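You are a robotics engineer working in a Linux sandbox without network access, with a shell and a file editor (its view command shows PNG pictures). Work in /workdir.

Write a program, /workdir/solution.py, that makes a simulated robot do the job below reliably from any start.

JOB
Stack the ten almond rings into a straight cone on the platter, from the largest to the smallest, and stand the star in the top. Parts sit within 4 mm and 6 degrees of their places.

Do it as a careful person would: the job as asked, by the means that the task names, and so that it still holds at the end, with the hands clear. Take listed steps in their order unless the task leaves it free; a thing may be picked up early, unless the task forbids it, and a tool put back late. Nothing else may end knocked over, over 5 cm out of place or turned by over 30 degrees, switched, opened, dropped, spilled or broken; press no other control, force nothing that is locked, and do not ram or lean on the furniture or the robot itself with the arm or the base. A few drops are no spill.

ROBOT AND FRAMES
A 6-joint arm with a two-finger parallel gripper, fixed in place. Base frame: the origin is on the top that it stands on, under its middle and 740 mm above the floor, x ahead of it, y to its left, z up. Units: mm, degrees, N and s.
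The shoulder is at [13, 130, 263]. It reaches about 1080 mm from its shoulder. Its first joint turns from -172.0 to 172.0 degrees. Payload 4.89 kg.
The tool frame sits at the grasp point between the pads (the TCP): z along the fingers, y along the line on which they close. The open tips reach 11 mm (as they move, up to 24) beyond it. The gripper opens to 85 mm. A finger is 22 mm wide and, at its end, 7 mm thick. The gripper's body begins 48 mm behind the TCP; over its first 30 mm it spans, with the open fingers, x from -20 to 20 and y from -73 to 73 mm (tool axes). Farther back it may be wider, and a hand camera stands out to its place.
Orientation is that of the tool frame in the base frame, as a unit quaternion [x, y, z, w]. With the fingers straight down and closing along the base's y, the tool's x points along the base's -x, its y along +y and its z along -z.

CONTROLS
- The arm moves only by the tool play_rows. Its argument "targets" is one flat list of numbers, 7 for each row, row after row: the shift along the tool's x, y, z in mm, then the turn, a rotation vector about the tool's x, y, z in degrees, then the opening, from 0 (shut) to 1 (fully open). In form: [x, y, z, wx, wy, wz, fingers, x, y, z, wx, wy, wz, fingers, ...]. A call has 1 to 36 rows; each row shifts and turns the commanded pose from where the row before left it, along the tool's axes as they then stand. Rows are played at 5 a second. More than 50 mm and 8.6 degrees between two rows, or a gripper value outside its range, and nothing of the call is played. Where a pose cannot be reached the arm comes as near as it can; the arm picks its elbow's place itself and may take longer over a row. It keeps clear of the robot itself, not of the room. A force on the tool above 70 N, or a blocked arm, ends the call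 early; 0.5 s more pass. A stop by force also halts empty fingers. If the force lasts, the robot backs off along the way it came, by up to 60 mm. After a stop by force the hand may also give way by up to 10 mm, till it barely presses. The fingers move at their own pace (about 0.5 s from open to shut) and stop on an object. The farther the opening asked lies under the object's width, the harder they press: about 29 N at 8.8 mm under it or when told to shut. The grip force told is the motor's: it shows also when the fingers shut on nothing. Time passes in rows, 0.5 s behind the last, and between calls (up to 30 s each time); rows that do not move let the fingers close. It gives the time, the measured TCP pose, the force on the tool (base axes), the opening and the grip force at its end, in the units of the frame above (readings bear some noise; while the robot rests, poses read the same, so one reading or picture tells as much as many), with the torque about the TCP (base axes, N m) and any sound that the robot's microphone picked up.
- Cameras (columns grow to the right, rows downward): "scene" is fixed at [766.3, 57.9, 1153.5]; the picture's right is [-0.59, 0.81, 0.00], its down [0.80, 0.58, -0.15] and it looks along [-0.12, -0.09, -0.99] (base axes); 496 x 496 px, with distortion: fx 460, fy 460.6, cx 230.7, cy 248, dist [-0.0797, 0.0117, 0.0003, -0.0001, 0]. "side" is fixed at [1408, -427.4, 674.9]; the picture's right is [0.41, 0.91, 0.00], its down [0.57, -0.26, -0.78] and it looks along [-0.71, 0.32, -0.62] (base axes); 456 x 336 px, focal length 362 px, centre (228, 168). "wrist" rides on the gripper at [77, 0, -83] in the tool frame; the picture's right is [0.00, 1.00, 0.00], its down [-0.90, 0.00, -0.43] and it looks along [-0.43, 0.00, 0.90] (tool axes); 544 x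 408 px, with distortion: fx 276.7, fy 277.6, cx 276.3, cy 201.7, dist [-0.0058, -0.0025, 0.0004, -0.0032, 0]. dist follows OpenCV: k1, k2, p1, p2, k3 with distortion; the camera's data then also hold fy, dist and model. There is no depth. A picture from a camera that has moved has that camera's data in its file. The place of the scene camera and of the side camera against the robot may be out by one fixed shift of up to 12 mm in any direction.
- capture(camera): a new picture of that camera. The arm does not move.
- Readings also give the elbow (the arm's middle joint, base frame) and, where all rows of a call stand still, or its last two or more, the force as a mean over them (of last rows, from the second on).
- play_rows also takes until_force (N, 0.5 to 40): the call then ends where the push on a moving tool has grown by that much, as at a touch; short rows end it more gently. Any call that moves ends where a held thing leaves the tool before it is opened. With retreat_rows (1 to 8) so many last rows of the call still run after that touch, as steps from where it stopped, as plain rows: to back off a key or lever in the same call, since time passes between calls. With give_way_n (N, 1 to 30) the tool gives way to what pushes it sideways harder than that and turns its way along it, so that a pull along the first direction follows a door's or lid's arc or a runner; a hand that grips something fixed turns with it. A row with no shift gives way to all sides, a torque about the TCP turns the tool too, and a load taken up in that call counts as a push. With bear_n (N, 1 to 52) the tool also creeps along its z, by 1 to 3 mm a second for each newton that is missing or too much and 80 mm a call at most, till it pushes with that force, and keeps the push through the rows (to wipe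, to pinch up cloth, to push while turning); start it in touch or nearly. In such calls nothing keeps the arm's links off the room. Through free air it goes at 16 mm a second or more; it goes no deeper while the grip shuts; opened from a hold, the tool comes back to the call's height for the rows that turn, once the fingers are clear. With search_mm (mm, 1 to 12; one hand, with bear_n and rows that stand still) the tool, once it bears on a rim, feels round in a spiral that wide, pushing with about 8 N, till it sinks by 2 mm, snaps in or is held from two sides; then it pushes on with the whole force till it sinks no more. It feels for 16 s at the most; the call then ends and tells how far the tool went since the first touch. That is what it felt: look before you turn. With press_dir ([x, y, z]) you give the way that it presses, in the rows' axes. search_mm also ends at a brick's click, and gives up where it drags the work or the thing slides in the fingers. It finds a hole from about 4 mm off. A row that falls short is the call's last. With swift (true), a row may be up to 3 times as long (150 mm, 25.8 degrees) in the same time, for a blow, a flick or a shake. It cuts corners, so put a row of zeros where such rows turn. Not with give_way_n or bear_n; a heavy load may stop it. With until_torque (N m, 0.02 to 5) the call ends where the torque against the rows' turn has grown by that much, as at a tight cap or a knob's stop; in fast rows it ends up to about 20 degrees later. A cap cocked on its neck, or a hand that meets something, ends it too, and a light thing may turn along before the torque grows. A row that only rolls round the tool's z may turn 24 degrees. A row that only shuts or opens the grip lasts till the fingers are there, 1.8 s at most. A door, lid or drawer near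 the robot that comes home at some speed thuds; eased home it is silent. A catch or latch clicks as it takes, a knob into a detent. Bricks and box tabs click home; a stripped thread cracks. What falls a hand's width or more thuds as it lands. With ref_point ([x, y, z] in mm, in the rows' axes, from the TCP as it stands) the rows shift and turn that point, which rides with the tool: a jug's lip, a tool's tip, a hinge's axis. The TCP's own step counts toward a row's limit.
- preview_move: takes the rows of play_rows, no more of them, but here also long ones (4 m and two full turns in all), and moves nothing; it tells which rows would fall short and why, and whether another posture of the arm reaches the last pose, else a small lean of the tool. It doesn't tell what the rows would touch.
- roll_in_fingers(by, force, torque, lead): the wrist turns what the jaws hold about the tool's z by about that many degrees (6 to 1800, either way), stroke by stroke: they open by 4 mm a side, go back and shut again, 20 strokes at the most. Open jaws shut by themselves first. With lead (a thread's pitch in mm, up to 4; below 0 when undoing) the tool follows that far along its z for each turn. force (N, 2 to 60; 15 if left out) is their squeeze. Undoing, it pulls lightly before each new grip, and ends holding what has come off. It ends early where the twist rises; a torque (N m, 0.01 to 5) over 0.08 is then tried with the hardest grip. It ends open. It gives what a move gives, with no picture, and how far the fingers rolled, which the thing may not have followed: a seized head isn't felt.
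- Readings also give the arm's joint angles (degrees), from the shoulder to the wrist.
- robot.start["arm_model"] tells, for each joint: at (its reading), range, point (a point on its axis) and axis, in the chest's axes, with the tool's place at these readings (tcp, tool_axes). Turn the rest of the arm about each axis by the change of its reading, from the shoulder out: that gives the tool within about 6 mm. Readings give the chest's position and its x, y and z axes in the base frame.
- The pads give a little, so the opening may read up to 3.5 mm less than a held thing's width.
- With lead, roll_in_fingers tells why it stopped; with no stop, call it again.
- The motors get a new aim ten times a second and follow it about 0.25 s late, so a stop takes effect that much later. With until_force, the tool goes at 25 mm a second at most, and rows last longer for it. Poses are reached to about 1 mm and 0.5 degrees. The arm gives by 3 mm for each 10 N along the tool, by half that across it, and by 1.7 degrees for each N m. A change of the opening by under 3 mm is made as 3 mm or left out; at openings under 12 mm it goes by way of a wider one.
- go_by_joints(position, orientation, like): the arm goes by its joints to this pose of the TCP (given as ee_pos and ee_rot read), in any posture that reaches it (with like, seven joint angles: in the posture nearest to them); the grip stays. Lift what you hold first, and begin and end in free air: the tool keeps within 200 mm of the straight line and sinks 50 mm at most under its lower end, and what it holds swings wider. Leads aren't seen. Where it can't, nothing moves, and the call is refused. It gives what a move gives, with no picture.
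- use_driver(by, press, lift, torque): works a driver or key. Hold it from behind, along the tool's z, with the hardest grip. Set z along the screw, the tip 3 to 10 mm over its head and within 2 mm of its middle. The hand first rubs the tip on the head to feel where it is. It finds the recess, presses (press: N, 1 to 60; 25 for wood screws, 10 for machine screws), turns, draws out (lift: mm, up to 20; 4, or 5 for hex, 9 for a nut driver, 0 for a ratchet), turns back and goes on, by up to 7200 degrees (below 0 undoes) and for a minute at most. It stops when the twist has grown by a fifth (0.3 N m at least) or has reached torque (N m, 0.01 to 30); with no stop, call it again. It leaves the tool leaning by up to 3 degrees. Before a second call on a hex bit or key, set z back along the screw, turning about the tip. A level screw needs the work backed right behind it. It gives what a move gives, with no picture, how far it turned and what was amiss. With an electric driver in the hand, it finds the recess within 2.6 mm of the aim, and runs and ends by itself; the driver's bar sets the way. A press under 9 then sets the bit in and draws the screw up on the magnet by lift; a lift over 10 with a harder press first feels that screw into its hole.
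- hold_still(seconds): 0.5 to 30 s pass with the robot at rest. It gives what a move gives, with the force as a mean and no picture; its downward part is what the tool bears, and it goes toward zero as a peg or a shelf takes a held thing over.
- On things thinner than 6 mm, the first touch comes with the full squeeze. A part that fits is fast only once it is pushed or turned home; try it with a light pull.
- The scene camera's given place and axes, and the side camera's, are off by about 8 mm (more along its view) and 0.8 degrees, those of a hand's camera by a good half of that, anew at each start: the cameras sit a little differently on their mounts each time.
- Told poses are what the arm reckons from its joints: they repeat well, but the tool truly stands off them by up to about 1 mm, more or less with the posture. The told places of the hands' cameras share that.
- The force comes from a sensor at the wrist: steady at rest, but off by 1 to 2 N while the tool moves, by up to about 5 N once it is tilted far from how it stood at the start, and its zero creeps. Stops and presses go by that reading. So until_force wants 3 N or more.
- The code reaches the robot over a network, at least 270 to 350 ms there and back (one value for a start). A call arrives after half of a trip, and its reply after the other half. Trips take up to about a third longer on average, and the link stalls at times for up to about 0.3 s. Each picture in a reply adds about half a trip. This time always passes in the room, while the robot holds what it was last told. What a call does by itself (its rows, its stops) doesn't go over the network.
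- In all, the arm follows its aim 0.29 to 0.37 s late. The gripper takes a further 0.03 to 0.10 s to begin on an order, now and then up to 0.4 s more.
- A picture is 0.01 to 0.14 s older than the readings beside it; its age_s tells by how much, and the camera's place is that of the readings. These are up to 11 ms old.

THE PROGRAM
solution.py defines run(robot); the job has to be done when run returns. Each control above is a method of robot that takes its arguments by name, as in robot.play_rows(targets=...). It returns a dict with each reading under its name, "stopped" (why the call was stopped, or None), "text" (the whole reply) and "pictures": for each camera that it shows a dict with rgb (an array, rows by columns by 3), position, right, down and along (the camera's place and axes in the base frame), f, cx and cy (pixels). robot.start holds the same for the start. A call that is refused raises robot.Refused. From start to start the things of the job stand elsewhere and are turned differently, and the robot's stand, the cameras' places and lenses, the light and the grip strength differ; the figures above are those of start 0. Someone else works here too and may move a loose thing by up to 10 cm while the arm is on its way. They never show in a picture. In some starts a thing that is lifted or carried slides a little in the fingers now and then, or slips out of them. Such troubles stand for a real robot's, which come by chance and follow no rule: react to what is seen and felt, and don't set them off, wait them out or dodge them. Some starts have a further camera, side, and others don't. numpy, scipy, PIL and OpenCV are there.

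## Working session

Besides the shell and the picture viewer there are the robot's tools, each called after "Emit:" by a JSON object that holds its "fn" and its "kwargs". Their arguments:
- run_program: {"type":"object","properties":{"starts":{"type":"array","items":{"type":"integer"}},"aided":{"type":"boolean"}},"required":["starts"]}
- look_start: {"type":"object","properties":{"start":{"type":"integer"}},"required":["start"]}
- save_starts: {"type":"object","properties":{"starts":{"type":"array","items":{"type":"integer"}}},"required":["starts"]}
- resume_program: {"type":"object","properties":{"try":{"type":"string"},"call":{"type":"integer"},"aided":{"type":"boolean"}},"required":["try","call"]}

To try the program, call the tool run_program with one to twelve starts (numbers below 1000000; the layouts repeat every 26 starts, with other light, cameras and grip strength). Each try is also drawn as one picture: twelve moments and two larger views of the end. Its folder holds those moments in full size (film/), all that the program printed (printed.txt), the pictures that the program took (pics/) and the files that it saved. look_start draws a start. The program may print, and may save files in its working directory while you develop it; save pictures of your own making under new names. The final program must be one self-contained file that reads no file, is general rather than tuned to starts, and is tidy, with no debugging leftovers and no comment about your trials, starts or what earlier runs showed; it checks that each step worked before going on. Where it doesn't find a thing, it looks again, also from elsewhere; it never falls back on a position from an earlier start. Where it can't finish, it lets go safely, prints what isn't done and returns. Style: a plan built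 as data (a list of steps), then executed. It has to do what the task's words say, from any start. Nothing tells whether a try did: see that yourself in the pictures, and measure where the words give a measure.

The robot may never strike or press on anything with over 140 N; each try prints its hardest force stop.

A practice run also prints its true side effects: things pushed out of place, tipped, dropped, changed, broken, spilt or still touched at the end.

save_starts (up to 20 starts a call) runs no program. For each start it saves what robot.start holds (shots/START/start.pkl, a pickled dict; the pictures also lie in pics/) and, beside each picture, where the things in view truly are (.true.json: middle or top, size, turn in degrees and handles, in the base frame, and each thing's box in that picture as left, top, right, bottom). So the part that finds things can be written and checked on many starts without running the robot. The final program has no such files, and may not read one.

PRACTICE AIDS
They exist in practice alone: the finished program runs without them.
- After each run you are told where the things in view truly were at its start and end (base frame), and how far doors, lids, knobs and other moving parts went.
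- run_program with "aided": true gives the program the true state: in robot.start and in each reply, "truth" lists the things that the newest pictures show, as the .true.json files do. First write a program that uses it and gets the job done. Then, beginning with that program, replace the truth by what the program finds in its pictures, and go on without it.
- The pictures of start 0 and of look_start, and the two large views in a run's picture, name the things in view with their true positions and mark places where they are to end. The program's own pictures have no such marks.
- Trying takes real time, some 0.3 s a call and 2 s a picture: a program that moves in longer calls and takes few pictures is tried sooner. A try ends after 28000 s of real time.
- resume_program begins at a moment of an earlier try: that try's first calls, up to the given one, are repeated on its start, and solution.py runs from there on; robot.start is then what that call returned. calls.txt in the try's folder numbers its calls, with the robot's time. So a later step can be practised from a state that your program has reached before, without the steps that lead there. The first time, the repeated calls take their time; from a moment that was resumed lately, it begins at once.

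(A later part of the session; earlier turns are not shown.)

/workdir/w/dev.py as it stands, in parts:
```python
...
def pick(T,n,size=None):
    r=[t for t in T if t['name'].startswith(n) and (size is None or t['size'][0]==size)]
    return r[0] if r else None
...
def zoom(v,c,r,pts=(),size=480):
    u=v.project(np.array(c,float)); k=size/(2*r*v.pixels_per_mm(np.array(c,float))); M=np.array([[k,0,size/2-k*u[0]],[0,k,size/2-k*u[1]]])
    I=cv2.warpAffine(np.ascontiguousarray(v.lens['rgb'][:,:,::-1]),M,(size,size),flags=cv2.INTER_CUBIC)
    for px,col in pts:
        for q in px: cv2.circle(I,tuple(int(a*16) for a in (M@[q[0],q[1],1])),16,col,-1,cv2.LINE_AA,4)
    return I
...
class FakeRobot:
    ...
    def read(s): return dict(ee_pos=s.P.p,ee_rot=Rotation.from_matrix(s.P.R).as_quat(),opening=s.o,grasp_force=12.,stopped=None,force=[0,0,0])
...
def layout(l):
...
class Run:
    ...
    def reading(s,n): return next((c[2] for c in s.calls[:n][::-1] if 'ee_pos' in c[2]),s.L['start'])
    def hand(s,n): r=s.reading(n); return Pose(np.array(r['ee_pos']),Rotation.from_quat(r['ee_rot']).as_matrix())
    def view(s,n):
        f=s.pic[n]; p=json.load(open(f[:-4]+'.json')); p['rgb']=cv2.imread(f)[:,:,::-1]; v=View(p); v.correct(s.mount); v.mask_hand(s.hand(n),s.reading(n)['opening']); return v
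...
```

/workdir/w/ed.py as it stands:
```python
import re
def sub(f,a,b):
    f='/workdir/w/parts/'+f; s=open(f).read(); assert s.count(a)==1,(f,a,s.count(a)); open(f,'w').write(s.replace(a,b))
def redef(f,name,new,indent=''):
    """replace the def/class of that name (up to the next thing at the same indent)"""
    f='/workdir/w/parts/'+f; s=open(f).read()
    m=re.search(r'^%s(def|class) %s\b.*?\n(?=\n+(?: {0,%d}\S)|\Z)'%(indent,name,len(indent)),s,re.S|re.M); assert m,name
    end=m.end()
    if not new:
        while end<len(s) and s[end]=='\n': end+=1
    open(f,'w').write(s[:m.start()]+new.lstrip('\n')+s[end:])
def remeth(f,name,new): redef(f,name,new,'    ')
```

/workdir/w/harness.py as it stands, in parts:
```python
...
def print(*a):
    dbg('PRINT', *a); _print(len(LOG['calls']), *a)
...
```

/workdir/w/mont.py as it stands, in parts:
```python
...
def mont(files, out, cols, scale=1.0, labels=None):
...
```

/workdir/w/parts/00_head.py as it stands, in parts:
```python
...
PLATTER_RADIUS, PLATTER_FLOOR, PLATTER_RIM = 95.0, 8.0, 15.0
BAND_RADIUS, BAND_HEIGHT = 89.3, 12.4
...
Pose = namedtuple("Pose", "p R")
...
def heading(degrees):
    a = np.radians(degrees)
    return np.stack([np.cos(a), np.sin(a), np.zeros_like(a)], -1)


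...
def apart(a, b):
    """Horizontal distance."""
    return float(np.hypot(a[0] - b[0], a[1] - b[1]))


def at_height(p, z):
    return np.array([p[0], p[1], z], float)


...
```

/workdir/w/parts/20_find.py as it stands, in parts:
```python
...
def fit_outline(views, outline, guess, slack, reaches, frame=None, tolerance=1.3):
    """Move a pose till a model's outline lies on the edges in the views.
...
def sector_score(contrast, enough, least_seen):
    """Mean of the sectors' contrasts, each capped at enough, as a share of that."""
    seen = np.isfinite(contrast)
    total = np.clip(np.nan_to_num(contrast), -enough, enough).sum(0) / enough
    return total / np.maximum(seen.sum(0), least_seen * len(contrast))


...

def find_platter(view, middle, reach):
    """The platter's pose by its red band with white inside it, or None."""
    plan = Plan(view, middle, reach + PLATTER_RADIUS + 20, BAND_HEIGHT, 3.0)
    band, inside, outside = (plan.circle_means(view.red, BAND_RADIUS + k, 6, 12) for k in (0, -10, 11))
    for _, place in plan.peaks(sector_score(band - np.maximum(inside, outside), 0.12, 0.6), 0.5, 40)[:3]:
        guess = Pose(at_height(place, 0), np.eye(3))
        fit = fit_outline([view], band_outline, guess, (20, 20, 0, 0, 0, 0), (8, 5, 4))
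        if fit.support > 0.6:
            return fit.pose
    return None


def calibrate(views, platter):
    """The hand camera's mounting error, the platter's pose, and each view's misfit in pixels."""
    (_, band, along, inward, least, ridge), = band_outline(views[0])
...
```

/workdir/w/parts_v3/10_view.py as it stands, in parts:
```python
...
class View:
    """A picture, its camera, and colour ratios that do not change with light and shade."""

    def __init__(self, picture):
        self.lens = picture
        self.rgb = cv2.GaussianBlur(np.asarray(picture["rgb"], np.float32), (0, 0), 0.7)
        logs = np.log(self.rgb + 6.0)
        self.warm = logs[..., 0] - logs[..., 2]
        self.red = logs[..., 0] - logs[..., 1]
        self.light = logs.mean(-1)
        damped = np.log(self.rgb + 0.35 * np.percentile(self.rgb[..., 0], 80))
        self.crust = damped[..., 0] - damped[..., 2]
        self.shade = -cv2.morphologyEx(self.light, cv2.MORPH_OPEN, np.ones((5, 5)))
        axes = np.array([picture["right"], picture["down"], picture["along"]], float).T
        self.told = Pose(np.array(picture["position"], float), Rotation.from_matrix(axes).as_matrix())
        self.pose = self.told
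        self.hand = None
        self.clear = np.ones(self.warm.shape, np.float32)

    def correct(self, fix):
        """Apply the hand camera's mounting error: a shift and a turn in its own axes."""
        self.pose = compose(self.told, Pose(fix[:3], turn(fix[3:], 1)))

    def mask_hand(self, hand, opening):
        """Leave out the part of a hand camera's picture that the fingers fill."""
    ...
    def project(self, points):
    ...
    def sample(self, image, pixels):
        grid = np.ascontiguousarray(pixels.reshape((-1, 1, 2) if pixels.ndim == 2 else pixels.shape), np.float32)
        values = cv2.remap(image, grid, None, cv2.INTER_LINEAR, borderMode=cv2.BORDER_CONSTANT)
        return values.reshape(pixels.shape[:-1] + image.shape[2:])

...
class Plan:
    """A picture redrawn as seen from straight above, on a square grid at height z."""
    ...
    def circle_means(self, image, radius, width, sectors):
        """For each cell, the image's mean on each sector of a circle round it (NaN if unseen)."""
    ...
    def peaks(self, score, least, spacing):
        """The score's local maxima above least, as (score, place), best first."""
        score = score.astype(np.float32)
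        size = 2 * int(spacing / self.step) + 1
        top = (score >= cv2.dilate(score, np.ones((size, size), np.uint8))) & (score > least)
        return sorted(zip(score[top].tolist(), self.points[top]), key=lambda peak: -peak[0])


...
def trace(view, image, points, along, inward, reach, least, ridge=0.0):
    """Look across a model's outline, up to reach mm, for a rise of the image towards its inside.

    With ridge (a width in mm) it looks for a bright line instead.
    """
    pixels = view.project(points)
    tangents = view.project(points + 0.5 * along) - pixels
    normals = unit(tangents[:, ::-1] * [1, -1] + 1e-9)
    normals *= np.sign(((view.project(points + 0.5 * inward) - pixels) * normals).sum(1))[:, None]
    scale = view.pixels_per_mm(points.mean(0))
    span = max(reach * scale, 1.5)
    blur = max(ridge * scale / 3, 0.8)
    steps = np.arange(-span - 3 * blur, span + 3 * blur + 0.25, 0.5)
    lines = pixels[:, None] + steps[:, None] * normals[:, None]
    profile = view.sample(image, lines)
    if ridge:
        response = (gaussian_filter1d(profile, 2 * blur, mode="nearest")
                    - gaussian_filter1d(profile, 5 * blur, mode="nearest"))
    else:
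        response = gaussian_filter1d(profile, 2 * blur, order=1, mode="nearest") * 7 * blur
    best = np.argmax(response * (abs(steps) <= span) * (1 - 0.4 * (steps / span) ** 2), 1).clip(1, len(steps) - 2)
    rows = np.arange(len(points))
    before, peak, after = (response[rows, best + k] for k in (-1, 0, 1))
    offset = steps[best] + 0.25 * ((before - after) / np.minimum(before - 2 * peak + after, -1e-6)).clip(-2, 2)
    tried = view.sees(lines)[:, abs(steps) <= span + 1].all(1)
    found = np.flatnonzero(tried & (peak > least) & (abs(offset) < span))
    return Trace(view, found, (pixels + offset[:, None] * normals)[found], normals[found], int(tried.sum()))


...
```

View /workdir/w/o.png

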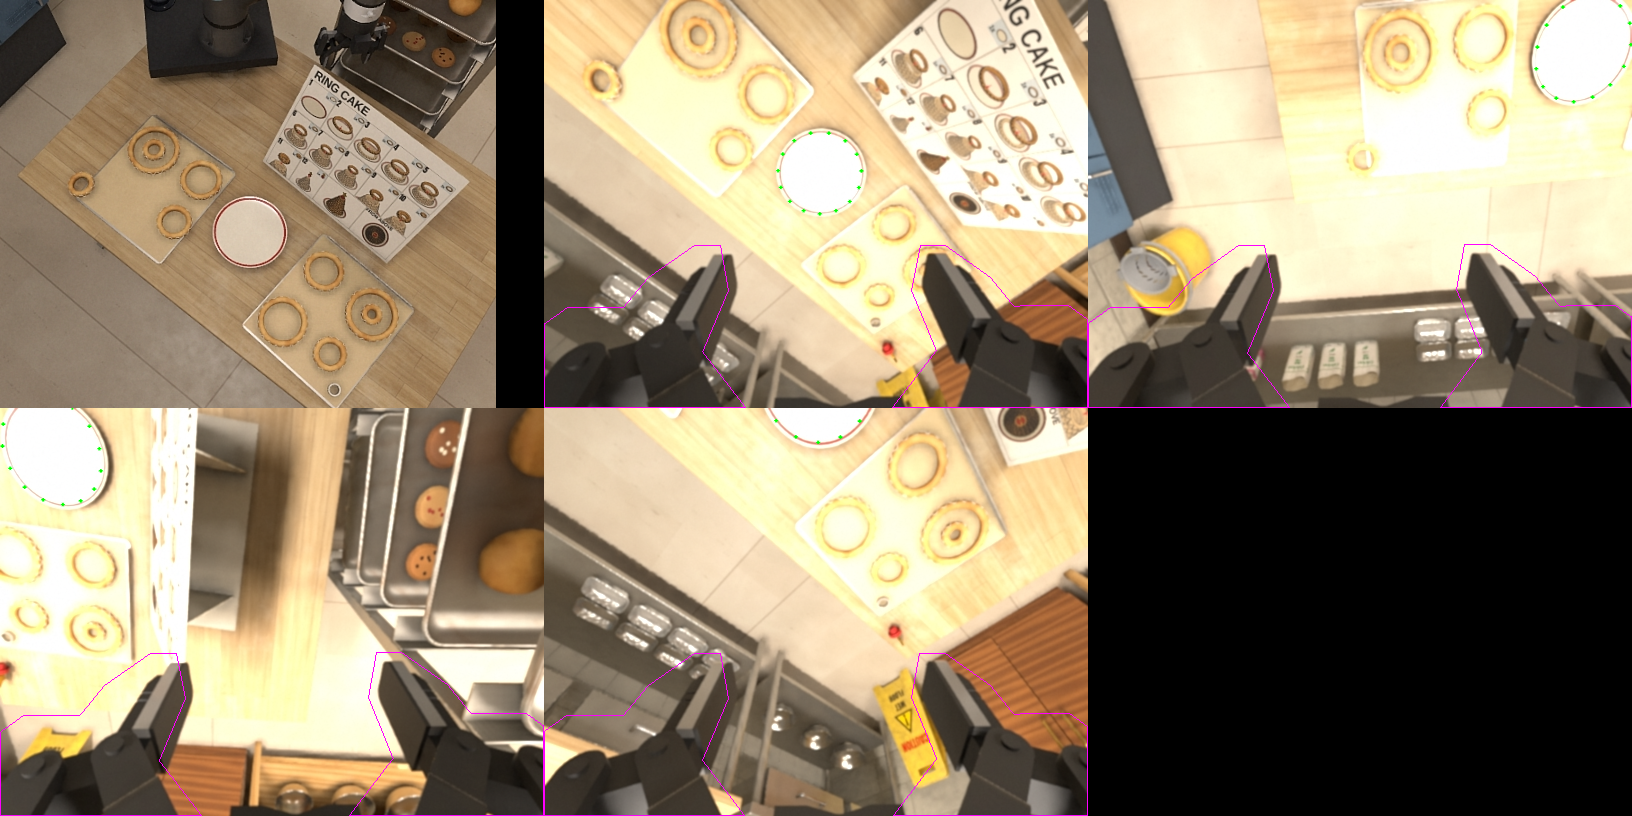

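```bash
cd /workdir/w && cat > t41.py <<'E'
exec(open('dev.py').read())
r=Run('90')
print([ (n,int(cv2.imread(r.pic[n]).mean())) for n in sorted(r.pic)])
print(json.load(open(r.pic[3][:-4]+'.json')))
rows=[]
for d in sorted(glob.glob('/workdir/runs/*_start*')):
    fs=sorted(f for f in glob.glob(d+'/pics/*wrist.png'))
    if len(fs)<2: continue
    s=int(d.split('start')[-1]); I0=cv2.imread(fs[0]); I=cv2.imread(fs[1])
    rows.append((s%26,s,os.path.basename(d),I0.mean(),np.median(I0),I.mean(),(I[:250,:,2]>=253).mean()))
seen=set()
for x in sorted(rows):
    if x[1] in seen: continue
    seen.add(x[1]); print('%2d %3d %s first mean %.0f med %.0f next %.0f sat %.2f'%x)
ims=[cv2.imread(f'/workdir/shots/{s}/pics/000_wrist.png') for s in range(26)]+[cv2.imread(r.d+'/pics/000_wrist.png')]
mont(ims,'o.png',7,0.45,list(range(26))+[90])
E
python3 t41.py
```

```text
[(3, 177), (5, 183), (7, 159), (9, 161), (12, 190), (14, 176), (16, 158), (18, 168), (21, 192), (23, 173), (25, 158), (27, 156), (30, 195), (32, 174), (34, 161), (36, 165), (39, 198), (41, 180), (43, 160), (45, 171), (48, 194), (50, 169), (52, 151), (54, 176), (57, 190), (59, 167), (61, 156), (63, 174), (66, 196), (68, 182), (70, 157), (72, 168)]
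{'position': [455.6, 0.1, 590.9], 'right': [-0.0012, 1.0, -0.0022], 'down': [0.9426, 0.002, 0.3339], 'along': [0.3339, -0.0017, -0.9426], 'f': 276.7, 'cx': 276.3, 'cy': 201.7, 'fy': 277.6, 'dist': [-0.0058, -0.0025, 0.0004, -0.0032, 0], 'model': 'radial', 'age_s': 0.071}
 0   0 003_start0 first mean 107 med 117 next 100 sat 0.00
 0  52 009_start52 first mean 117 med 121 next 120 sat 0.01
 1  53 008_start53 first mean 99 med 103 next 95 sat 0.00
 2   2 003_start2 first mean 113 med 116 next 123 sat 0.00
 2  54 012_start54 first mean 106 med 111 next 110 sat 0.01
 3  55 014_start55 first mean 142 med 150 next 135 sat 0.01
 4  56 008_start56 first mean 107 med 111 next 84 sat 0.00
 5  57 014_start57 first mean 109 med 116 next 104 sat 0.00
 5  83 018_start83 first mean 114 med 116 next 112 sat 0.01
 6  58 014_start58 first mean 129 med 131 next 111 sat 0.00
 7   7 007_start7 first mean 116 med 125 next 120 sat 0.01
 7  59 014_start59 first mean 111 med 116 next 107 sat 0.01
 8  60 014_start60 first mean 124 med 131 next 133 sat 0.04
 9  61 014_start61 first mean 122 med 127 next 120 sat 0.04
10  62 014_start62 first mean 103 med 95 next 124 sat 0.04
12  64 008_start64 first mean 118 med 122 next 101 sat 0.00
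12  90 018_start90 first mean 155 med 151 next 177 sat 0.55
13  65 017_start65 first mean 103 med 108 next 94 sat 0.00
14  66 017_start66 first mean 110 med 115 next 104 sat 0.00
15  67 017_start67 first mean 89 med 77 next 118 sat 0.00
16  68 017_start68 first mean 119 med 118 next 129 sat 0.00
16  94 018_start94 first mean 95 med 103 next 106 sat 0.00
17  69 017_start69 first mean 127 med 140 next 110 sat 0.00
17  95 018_start95 first mean 110 med 118 next 115 sat 0.01
18  70 017_start70 first mean 114 med 119 next 113 sat 0.00
19  71 018_start71 first mean 121 med 129 next 110 sat 0.01
21  73 018_start73 first mean 125 med 132 next 126 sat 0.04
```

View /workdir/w/o.png

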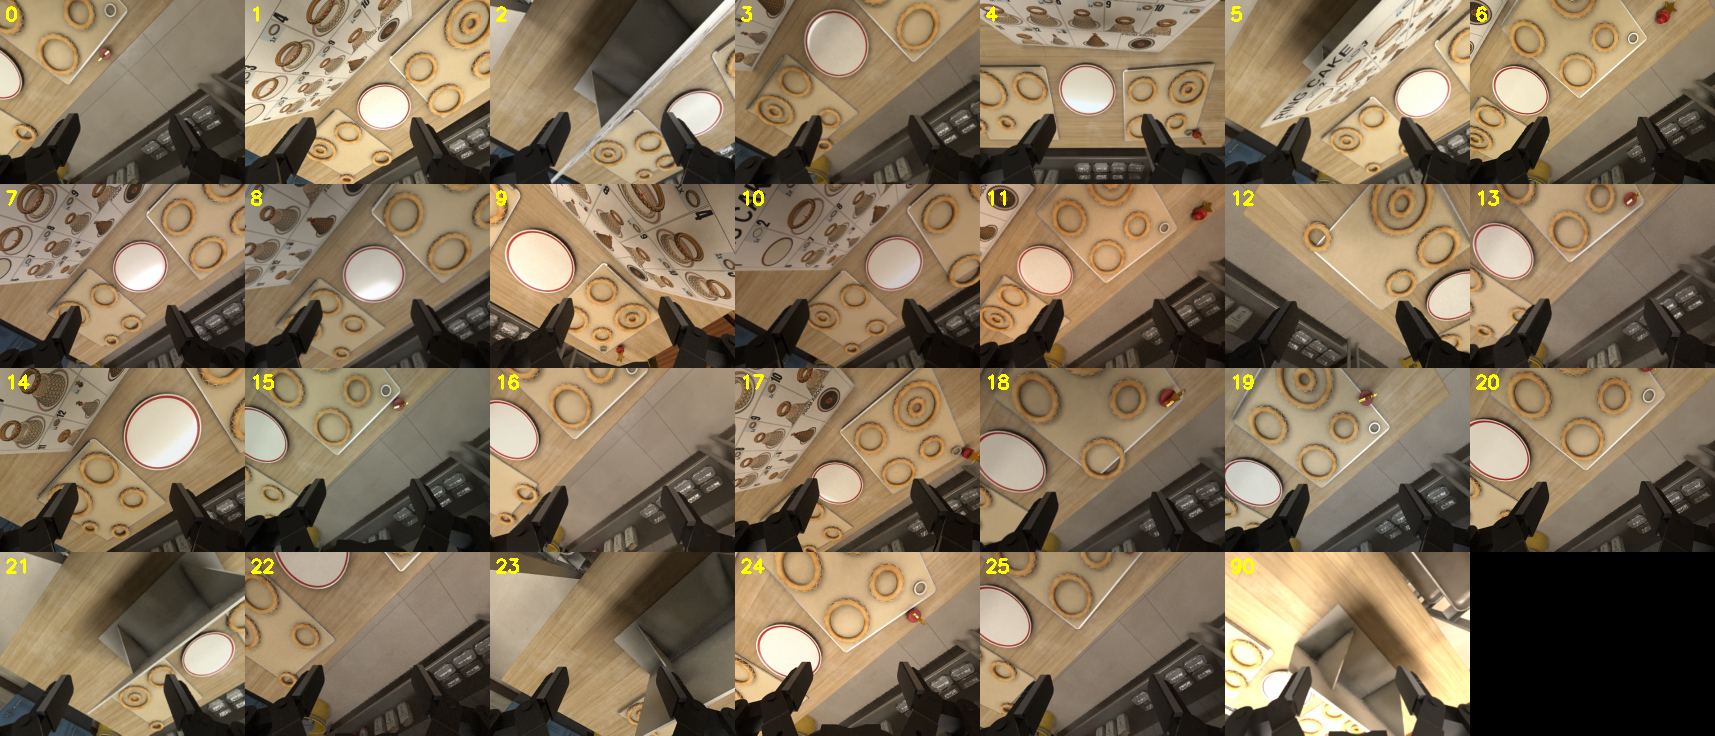

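Emit:
{"fn": "save_starts", "kwargs": {"starts": [116,142,168,194,220,246,272,298,106,132,158,125,151,177,127,153,179,109,135,161]}}

```text
shots/116: start.pkl, pics/000_scene.true.json, pics/000_wrist.true.json, pics/000_side.true.json
shots/142: start.pkl, pics/000_scene.true.json, pics/000_wrist.true.json, pics/000_side.true.json
shots/168: start.pkl, pics/000_scene.true.json, pics/000_wrist.true.json, pics/000_side.true.json
shots/194: start.pkl, pics/000_scene.true.json, pics/000_wrist.true.json, pics/000_side.true.json
shots/220: start.pkl, pics/000_scene.true.json, pics/000_wrist.true.json, pics/000_side.true.json
shots/246: start.pkl, pics/000_scene.true.json, pics/000_wrist.true.json, pics/000_side.true.json
shots/272: start.pkl, pics/000_scene.true.json, pics/000_wrist.true.json, pics/000_side.true.json
shots/298: start.pkl, pics/000_scene.true.json, pics/000_wrist.true.json, pics/000_side.true.json
shots/106: start.pkl, pics/000_scene.true.json, pics/000_wrist.true.json, pics/000_side.true.json
shots/132: start.pkl, pics/000_scene.true.json, pics/000_wrist.true.json, pics/000_side.true.json
shots/158: start.pkl, pics/000_scene.true.json, pics/000_wrist.true.json, pics/000_side.true.json
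shots/125: start.pkl, pics/000_scene.true.json, pics/000_wrist.true.json, pics/000_side.true.json
shots/151: start.pkl, pics/000_scene.true.json, pics/000_wrist.true.json, pics/000_side.true.json
shots/177: start.pkl, pics/000_scene.true.json, pics/000_wrist.true.json, pics/000_side.true.json
shots/127: start.pkl, pics/000_scene.true.json, pics/000_wrist.true.json, pics/000_side.true.json
shots/153: start.pkl, pics/000_scene.true.json, pics/000_wrist.true.json, pics/000_side.true.json
shots/179: start.pkl, pics/000_scene.true.json, pics/000_wrist.true.json, pics/000_side.true.json
shots/109: start.pkl, pics/000_scene.true.json, pics/000_wrist.true.json, pics/000_side.true.json
shots/135: start.pkl, pics/000_scene.true.json, pics/000_wrist.true.json, pics/000_side.true.json
shots/161: start.pkl, pics/000_scene.true.json, pics/000_wrist.true.json, pics/000_side.true.json
```

```bash
cd /workdir/w && cat > t42.py <<'E'
from mont import *
S=[116, 142, 168, 194, 220, 246, 272, 298, 106, 132, 158, 125, 151, 177, 127, 153, 179, 109, 135, 161]
ims=[cv2.imread(f'/workdir/shots/{s}/pics/000_wrist.png') for s in S]
mont(ims,'o.png',5,0.6,[f'{s} L{s%26} m{i.mean():.0f}' for s,i in zip(S,ims)])
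E
python3 t42.py
```

```text
(no output)
```

View /workdir/w/o.png

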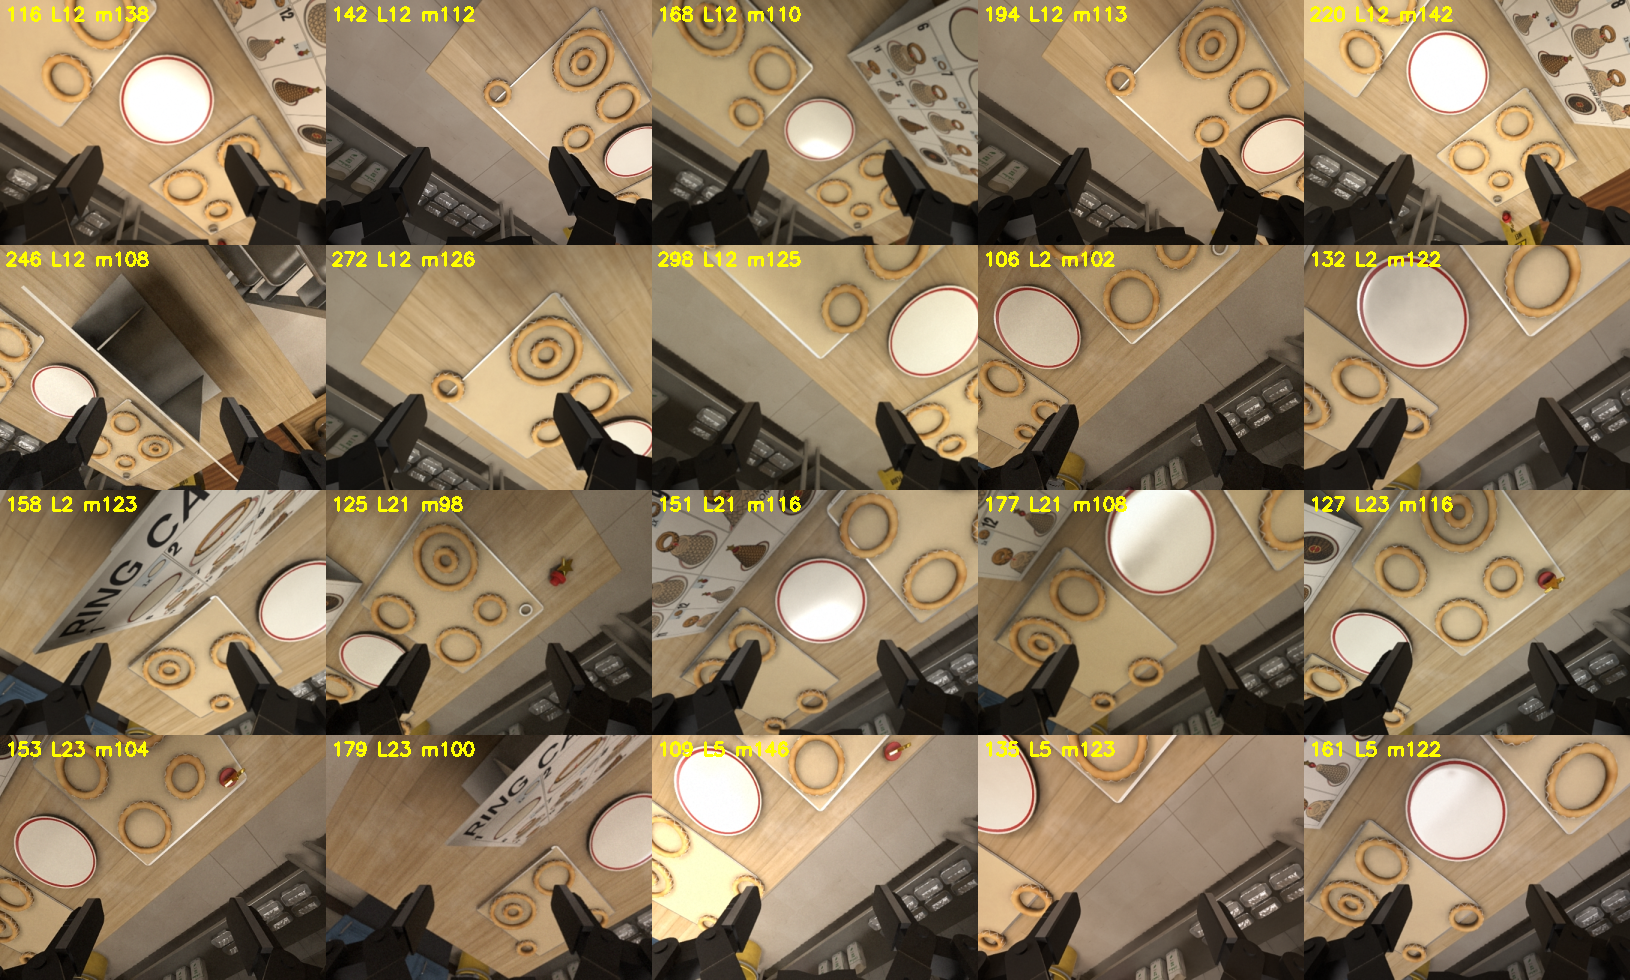

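```bash
cd /workdir/w && cat > t43.py <<'E'
exec(open('dev.py').read())
r=Run('90'); v=r.view(3); T=layout(12); pl=at_height(pick(T,'red')['centre'],12.4)
ims=[zoom(v,pl,130)]
for D in (142,102,52): ims.append(zoom(v,pick(T,'alm',D)['centre'],90))
v2=r.view(9); ims.append(zoom(v2,pl+[60,0,0],90)); ims.append(zoom(v2,pick(T,'star')['centre'],60))
mont(ims,'o.png',3)
for vv in (v,v2):
  for a in (0,90,180):
    px=vv.project(pl+np.arange(70,110,2.)[:,None]*heading(a)); print(a,vv.sample(vv.red,px)); print(vv.sample(vv.rgb,px)[:,1].round())
E
python3 t43.py
```

```text
0 [-0.   -0.   -0.   -0.    0.    0.    0.01  0.02  0.07  0.06  0.03  0.01  0.02  0.04  0.06  0.06  0.06  0.06  0.06  0.05]
[255. 254. 255. 255. 255. 255. 252. 244. 227. 231. 243. 250. 250. 243. 237. 236. 238. 239. 241. 242.]
90 [-0.   -0.   -0.   -0.   -0.   -0.    0.    0.    0.    0.01  0.04  0.07  0.06  0.02  0.02  0.08  0.13  0.15  0.16  0.17]
[255. 255. 255. 255. 255. 255. 255. 255. 255. 251. 238. 224. 234. 249. 247. 226. 208. 202. 203. 207.]
180 [-0.   -0.   -0.    0.    0.    0.    0.    0.    0.02  0.07  0.1   0.07  0.04  0.07  0.14  0.18  0.19  0.19  0.19  0.18]
[255. 255. 255. 255. 255. 255. 254. 254. 249. 231. 219. 232. 241. 219. 185. 169. 173. 182. 189. 194.]
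0 [0.   0.   0.   0.   0.   0.   0.   0.   0.   0.06 0.28 0.28 0.07 0.02 0.07 0.14 0.16 0.15 0.11 0.08]
[255. 255. 254. 255. 255. 255. 255. 254. 254. 240. 181. 176. 235. 250. 232. 209. 209. 217. 226. 234.]
90 [0. 0. 0. 0. 0. 0. 0. 0. 0. 0. 0. 0. 0. 0. 0. 0. 0. 0. 0. 0.]
[0. 0. 0. 0. 0. 0. 0. 0. 0. 0. 0. 0. 0. 0. 0. 0. 0. 0. 0. 0.]
180 [0. 0. 0. 0. 0. 0. 0. 0. 0. 0. 0. 0. 0. 0. 0. 0. 0. 0. 0. 0.]
[0. 0. 0. 0. 0. 0. 0. 0. 0. 0. 0. 0. 0. 0. 0. 0. 0. 0. 0. 0.]
```

View /workdir/w/o.png

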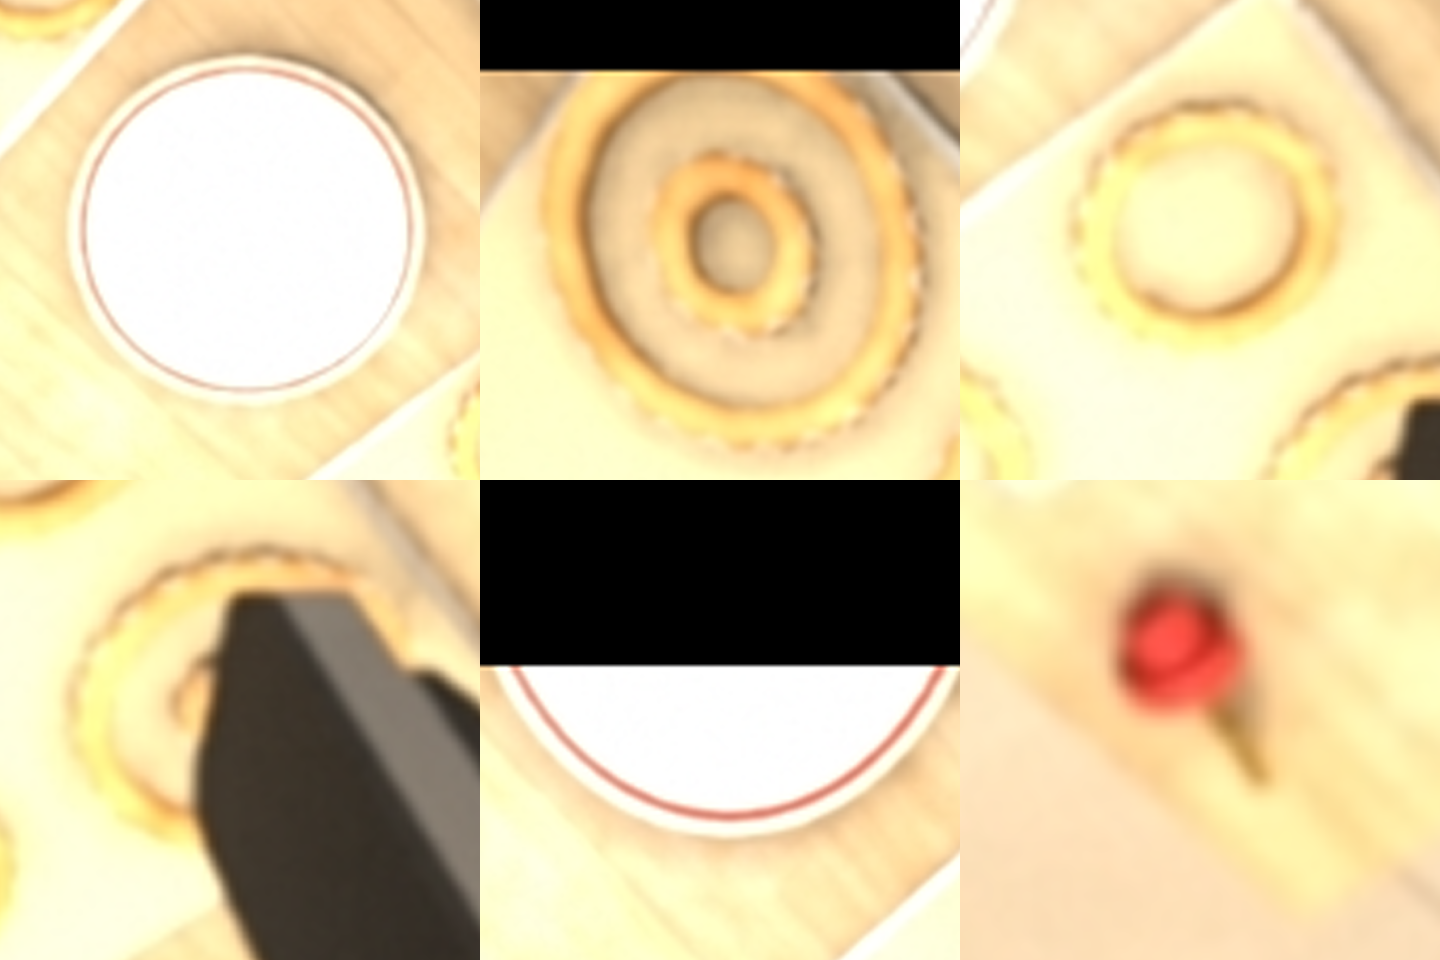

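```bash
cd /workdir/w && cp -r parts parts_v4 && cat > e.py <<'E'
exec(open('ed.py').read())
sub('10_view.py','''        self.clear = np.ones(self.warm.shape, np.float32)
''','''        self.clear = np.ones(self.warm.shape, np.float32)
        self.contrast = max(0.3, 1 - 2 * (self.rgb[..., 0] > 252).mean())
''')
sub('10_view.py','''    """A picture, its camera, and colour ratios that do not change with light and shade."""
''','''    """A picture, its camera, and colour ratios that do not change with light and shade.

    Its contrast is the share of the ratios' usual steps that is left where much of it is blown out.
    """
''')
sub('10_view.py','(peak > least)','(peak > least * view.contrast)')
redef('20_find.py','find_platter','''
def find_platter(view, middle, reach):
    """The pose of a white disc on the wooden table with a red band round it, or None."""
    plan = Plan(view, middle, reach + PLATTER_RADIUS + 20, BAND_HEIGHT, 3.0)
    band, beside_band = (plan.circle_means(view.red, BAND_RADIUS + k, 6, 12) for k in (0, -10))
    table, china = (plan.circle_means(view.warm, BAND_RADIUS + k, 6, 12) for k in (14, -10))
    contrast = np.minimum((band - beside_band) / view.contrast, table - china)
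    for _, place in plan.peaks(sector_score(contrast, 0.12, 0.6), 0.5, 40)[:3]:
        guess = Pose(at_height(place, 0), np.eye(3))
        fit = fit_outline([view], band_outline, guess, (20, 20, 0, 0, 0, 0), (8, 5, 4))
        if fit.support > 0.6:
            return fit.pose
    return None
''')
E
python3 e.py && cat >> dev.py <<'E'
def gained(rgb,g):
    lin=(np.asarray(rgb,np.float32)/255)**2.2*g
    return np.clip(255*lin**(1/2.2)+0.5,0,255).astype(np.uint8)
def gview(r,n,g):
    f=r.pic[n]; p=json.load(open(f[:-4]+'.json')); p['rgb']=gained(cv2.imread(f)[:,:,::-1],g); v=View(p); v.correct(r.mount); v.mask_hand(r.hand(n),r.reading(n)['opening']); return v
E
cat > t44.py <<'E'
exec(open('dev.py').read())
for d in sorted(glob.glob('/workdir/runs/01[78]_*'))+sorted(glob.glob('/workdir/runs/014_*')):
    r=Run(d); s=int(d.split('start')[-1]); pl=np.array(pick(layout(s%26),'red')['centre']); out=[]
    for g in (0.4,1,2,3,4.5):
        v=gview(r,sorted(r.pic)[0],g); P=find_platter(v,np.array([560,0,0.]),450)
        out.append('%s(%.2f)'%('none' if P is None else '%4.0f'%apart(P.p,pl),v.contrast))
    print(s,*out)
r=Run('90'); pl=np.array(pick(layout(12),'red')['centre'])
for n in sorted(r.pic)[:12]:
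    P=find_platter(r.view(n),np.array([560,0,0.]),450); print(n,P and P.p-pl)
E
python3 t44.py
```

```text
65    1(1.00)    1(1.00)    1(0.89)    1(0.51)    1(0.30)
66    1(1.00)    1(1.00)    1(0.77)    1(0.30)    1(0.30)
67    1(1.00)    1(1.00)    1(0.52)    1(0.30)    1(0.30)
68    1(1.00)    1(1.00)    1(0.30)    1(0.30) none(0.30)
69    0(1.00)    0(1.00)    0(0.84)    0(0.30)    0(0.30)
70    1(1.00)    1(1.00)    1(0.58)    1(0.30) none(0.30)
71    1(1.00)    1(0.99)    1(0.77)    1(0.30)    1(0.30)
73    1(1.00)    1(0.96)    1(0.30)    1(0.30)    1(0.30)
83    1(1.00)    1(0.99)    1(0.47)    1(0.30)    1(0.30)
90 none(1.00)    4(0.30) none(0.30) none(0.30) none(0.30)
94    1(1.00)    1(1.00)    1(0.87)    1(0.50)    1(0.30)
95    0(1.00)    0(0.99)    0(0.77)    0(0.30)    0(0.30)
55    1(1.00)    1(0.99)    1(0.30)    1(0.30) none(0.30)
56    1(1.00)    1(1.00)    1(0.94)    1(0.74)    1(0.42)
57    2(1.00)    2(1.00)    2(0.88)    2(0.51)    2(0.30)
58    1(1.00)    1(1.00)    1(0.75)    1(0.30)    1(0.30)
59    1(1.00)    1(0.99)    1(0.72)    1(0.30)    0(0.30)
60    1(1.00)    1(0.95)    1(0.30)    1(0.30)    1(0.30)
61    1(1.00)    1(0.96)    1(0.36)    1(0.30)    1(0.30)
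62    1(1.00)    1(0.96)    1(0.30)    1(0.30)    1(0.30)
3 [-1.1   3.65 -7.  ]
5 None
7 [-3.77  5.65 -7.  ]
9 [ 1.55  2.87 -7.  ]
12 None
14 [-1.4  -0.06 -7.  ]
16 [-3.25  5.55 -7.  ]
18 [ 1.37  2.56 -7.  ]
21 None
23 None
25 [-3.24  5.45 -7.  ]
27 [ 1.35  2.78 -7.  ]
```

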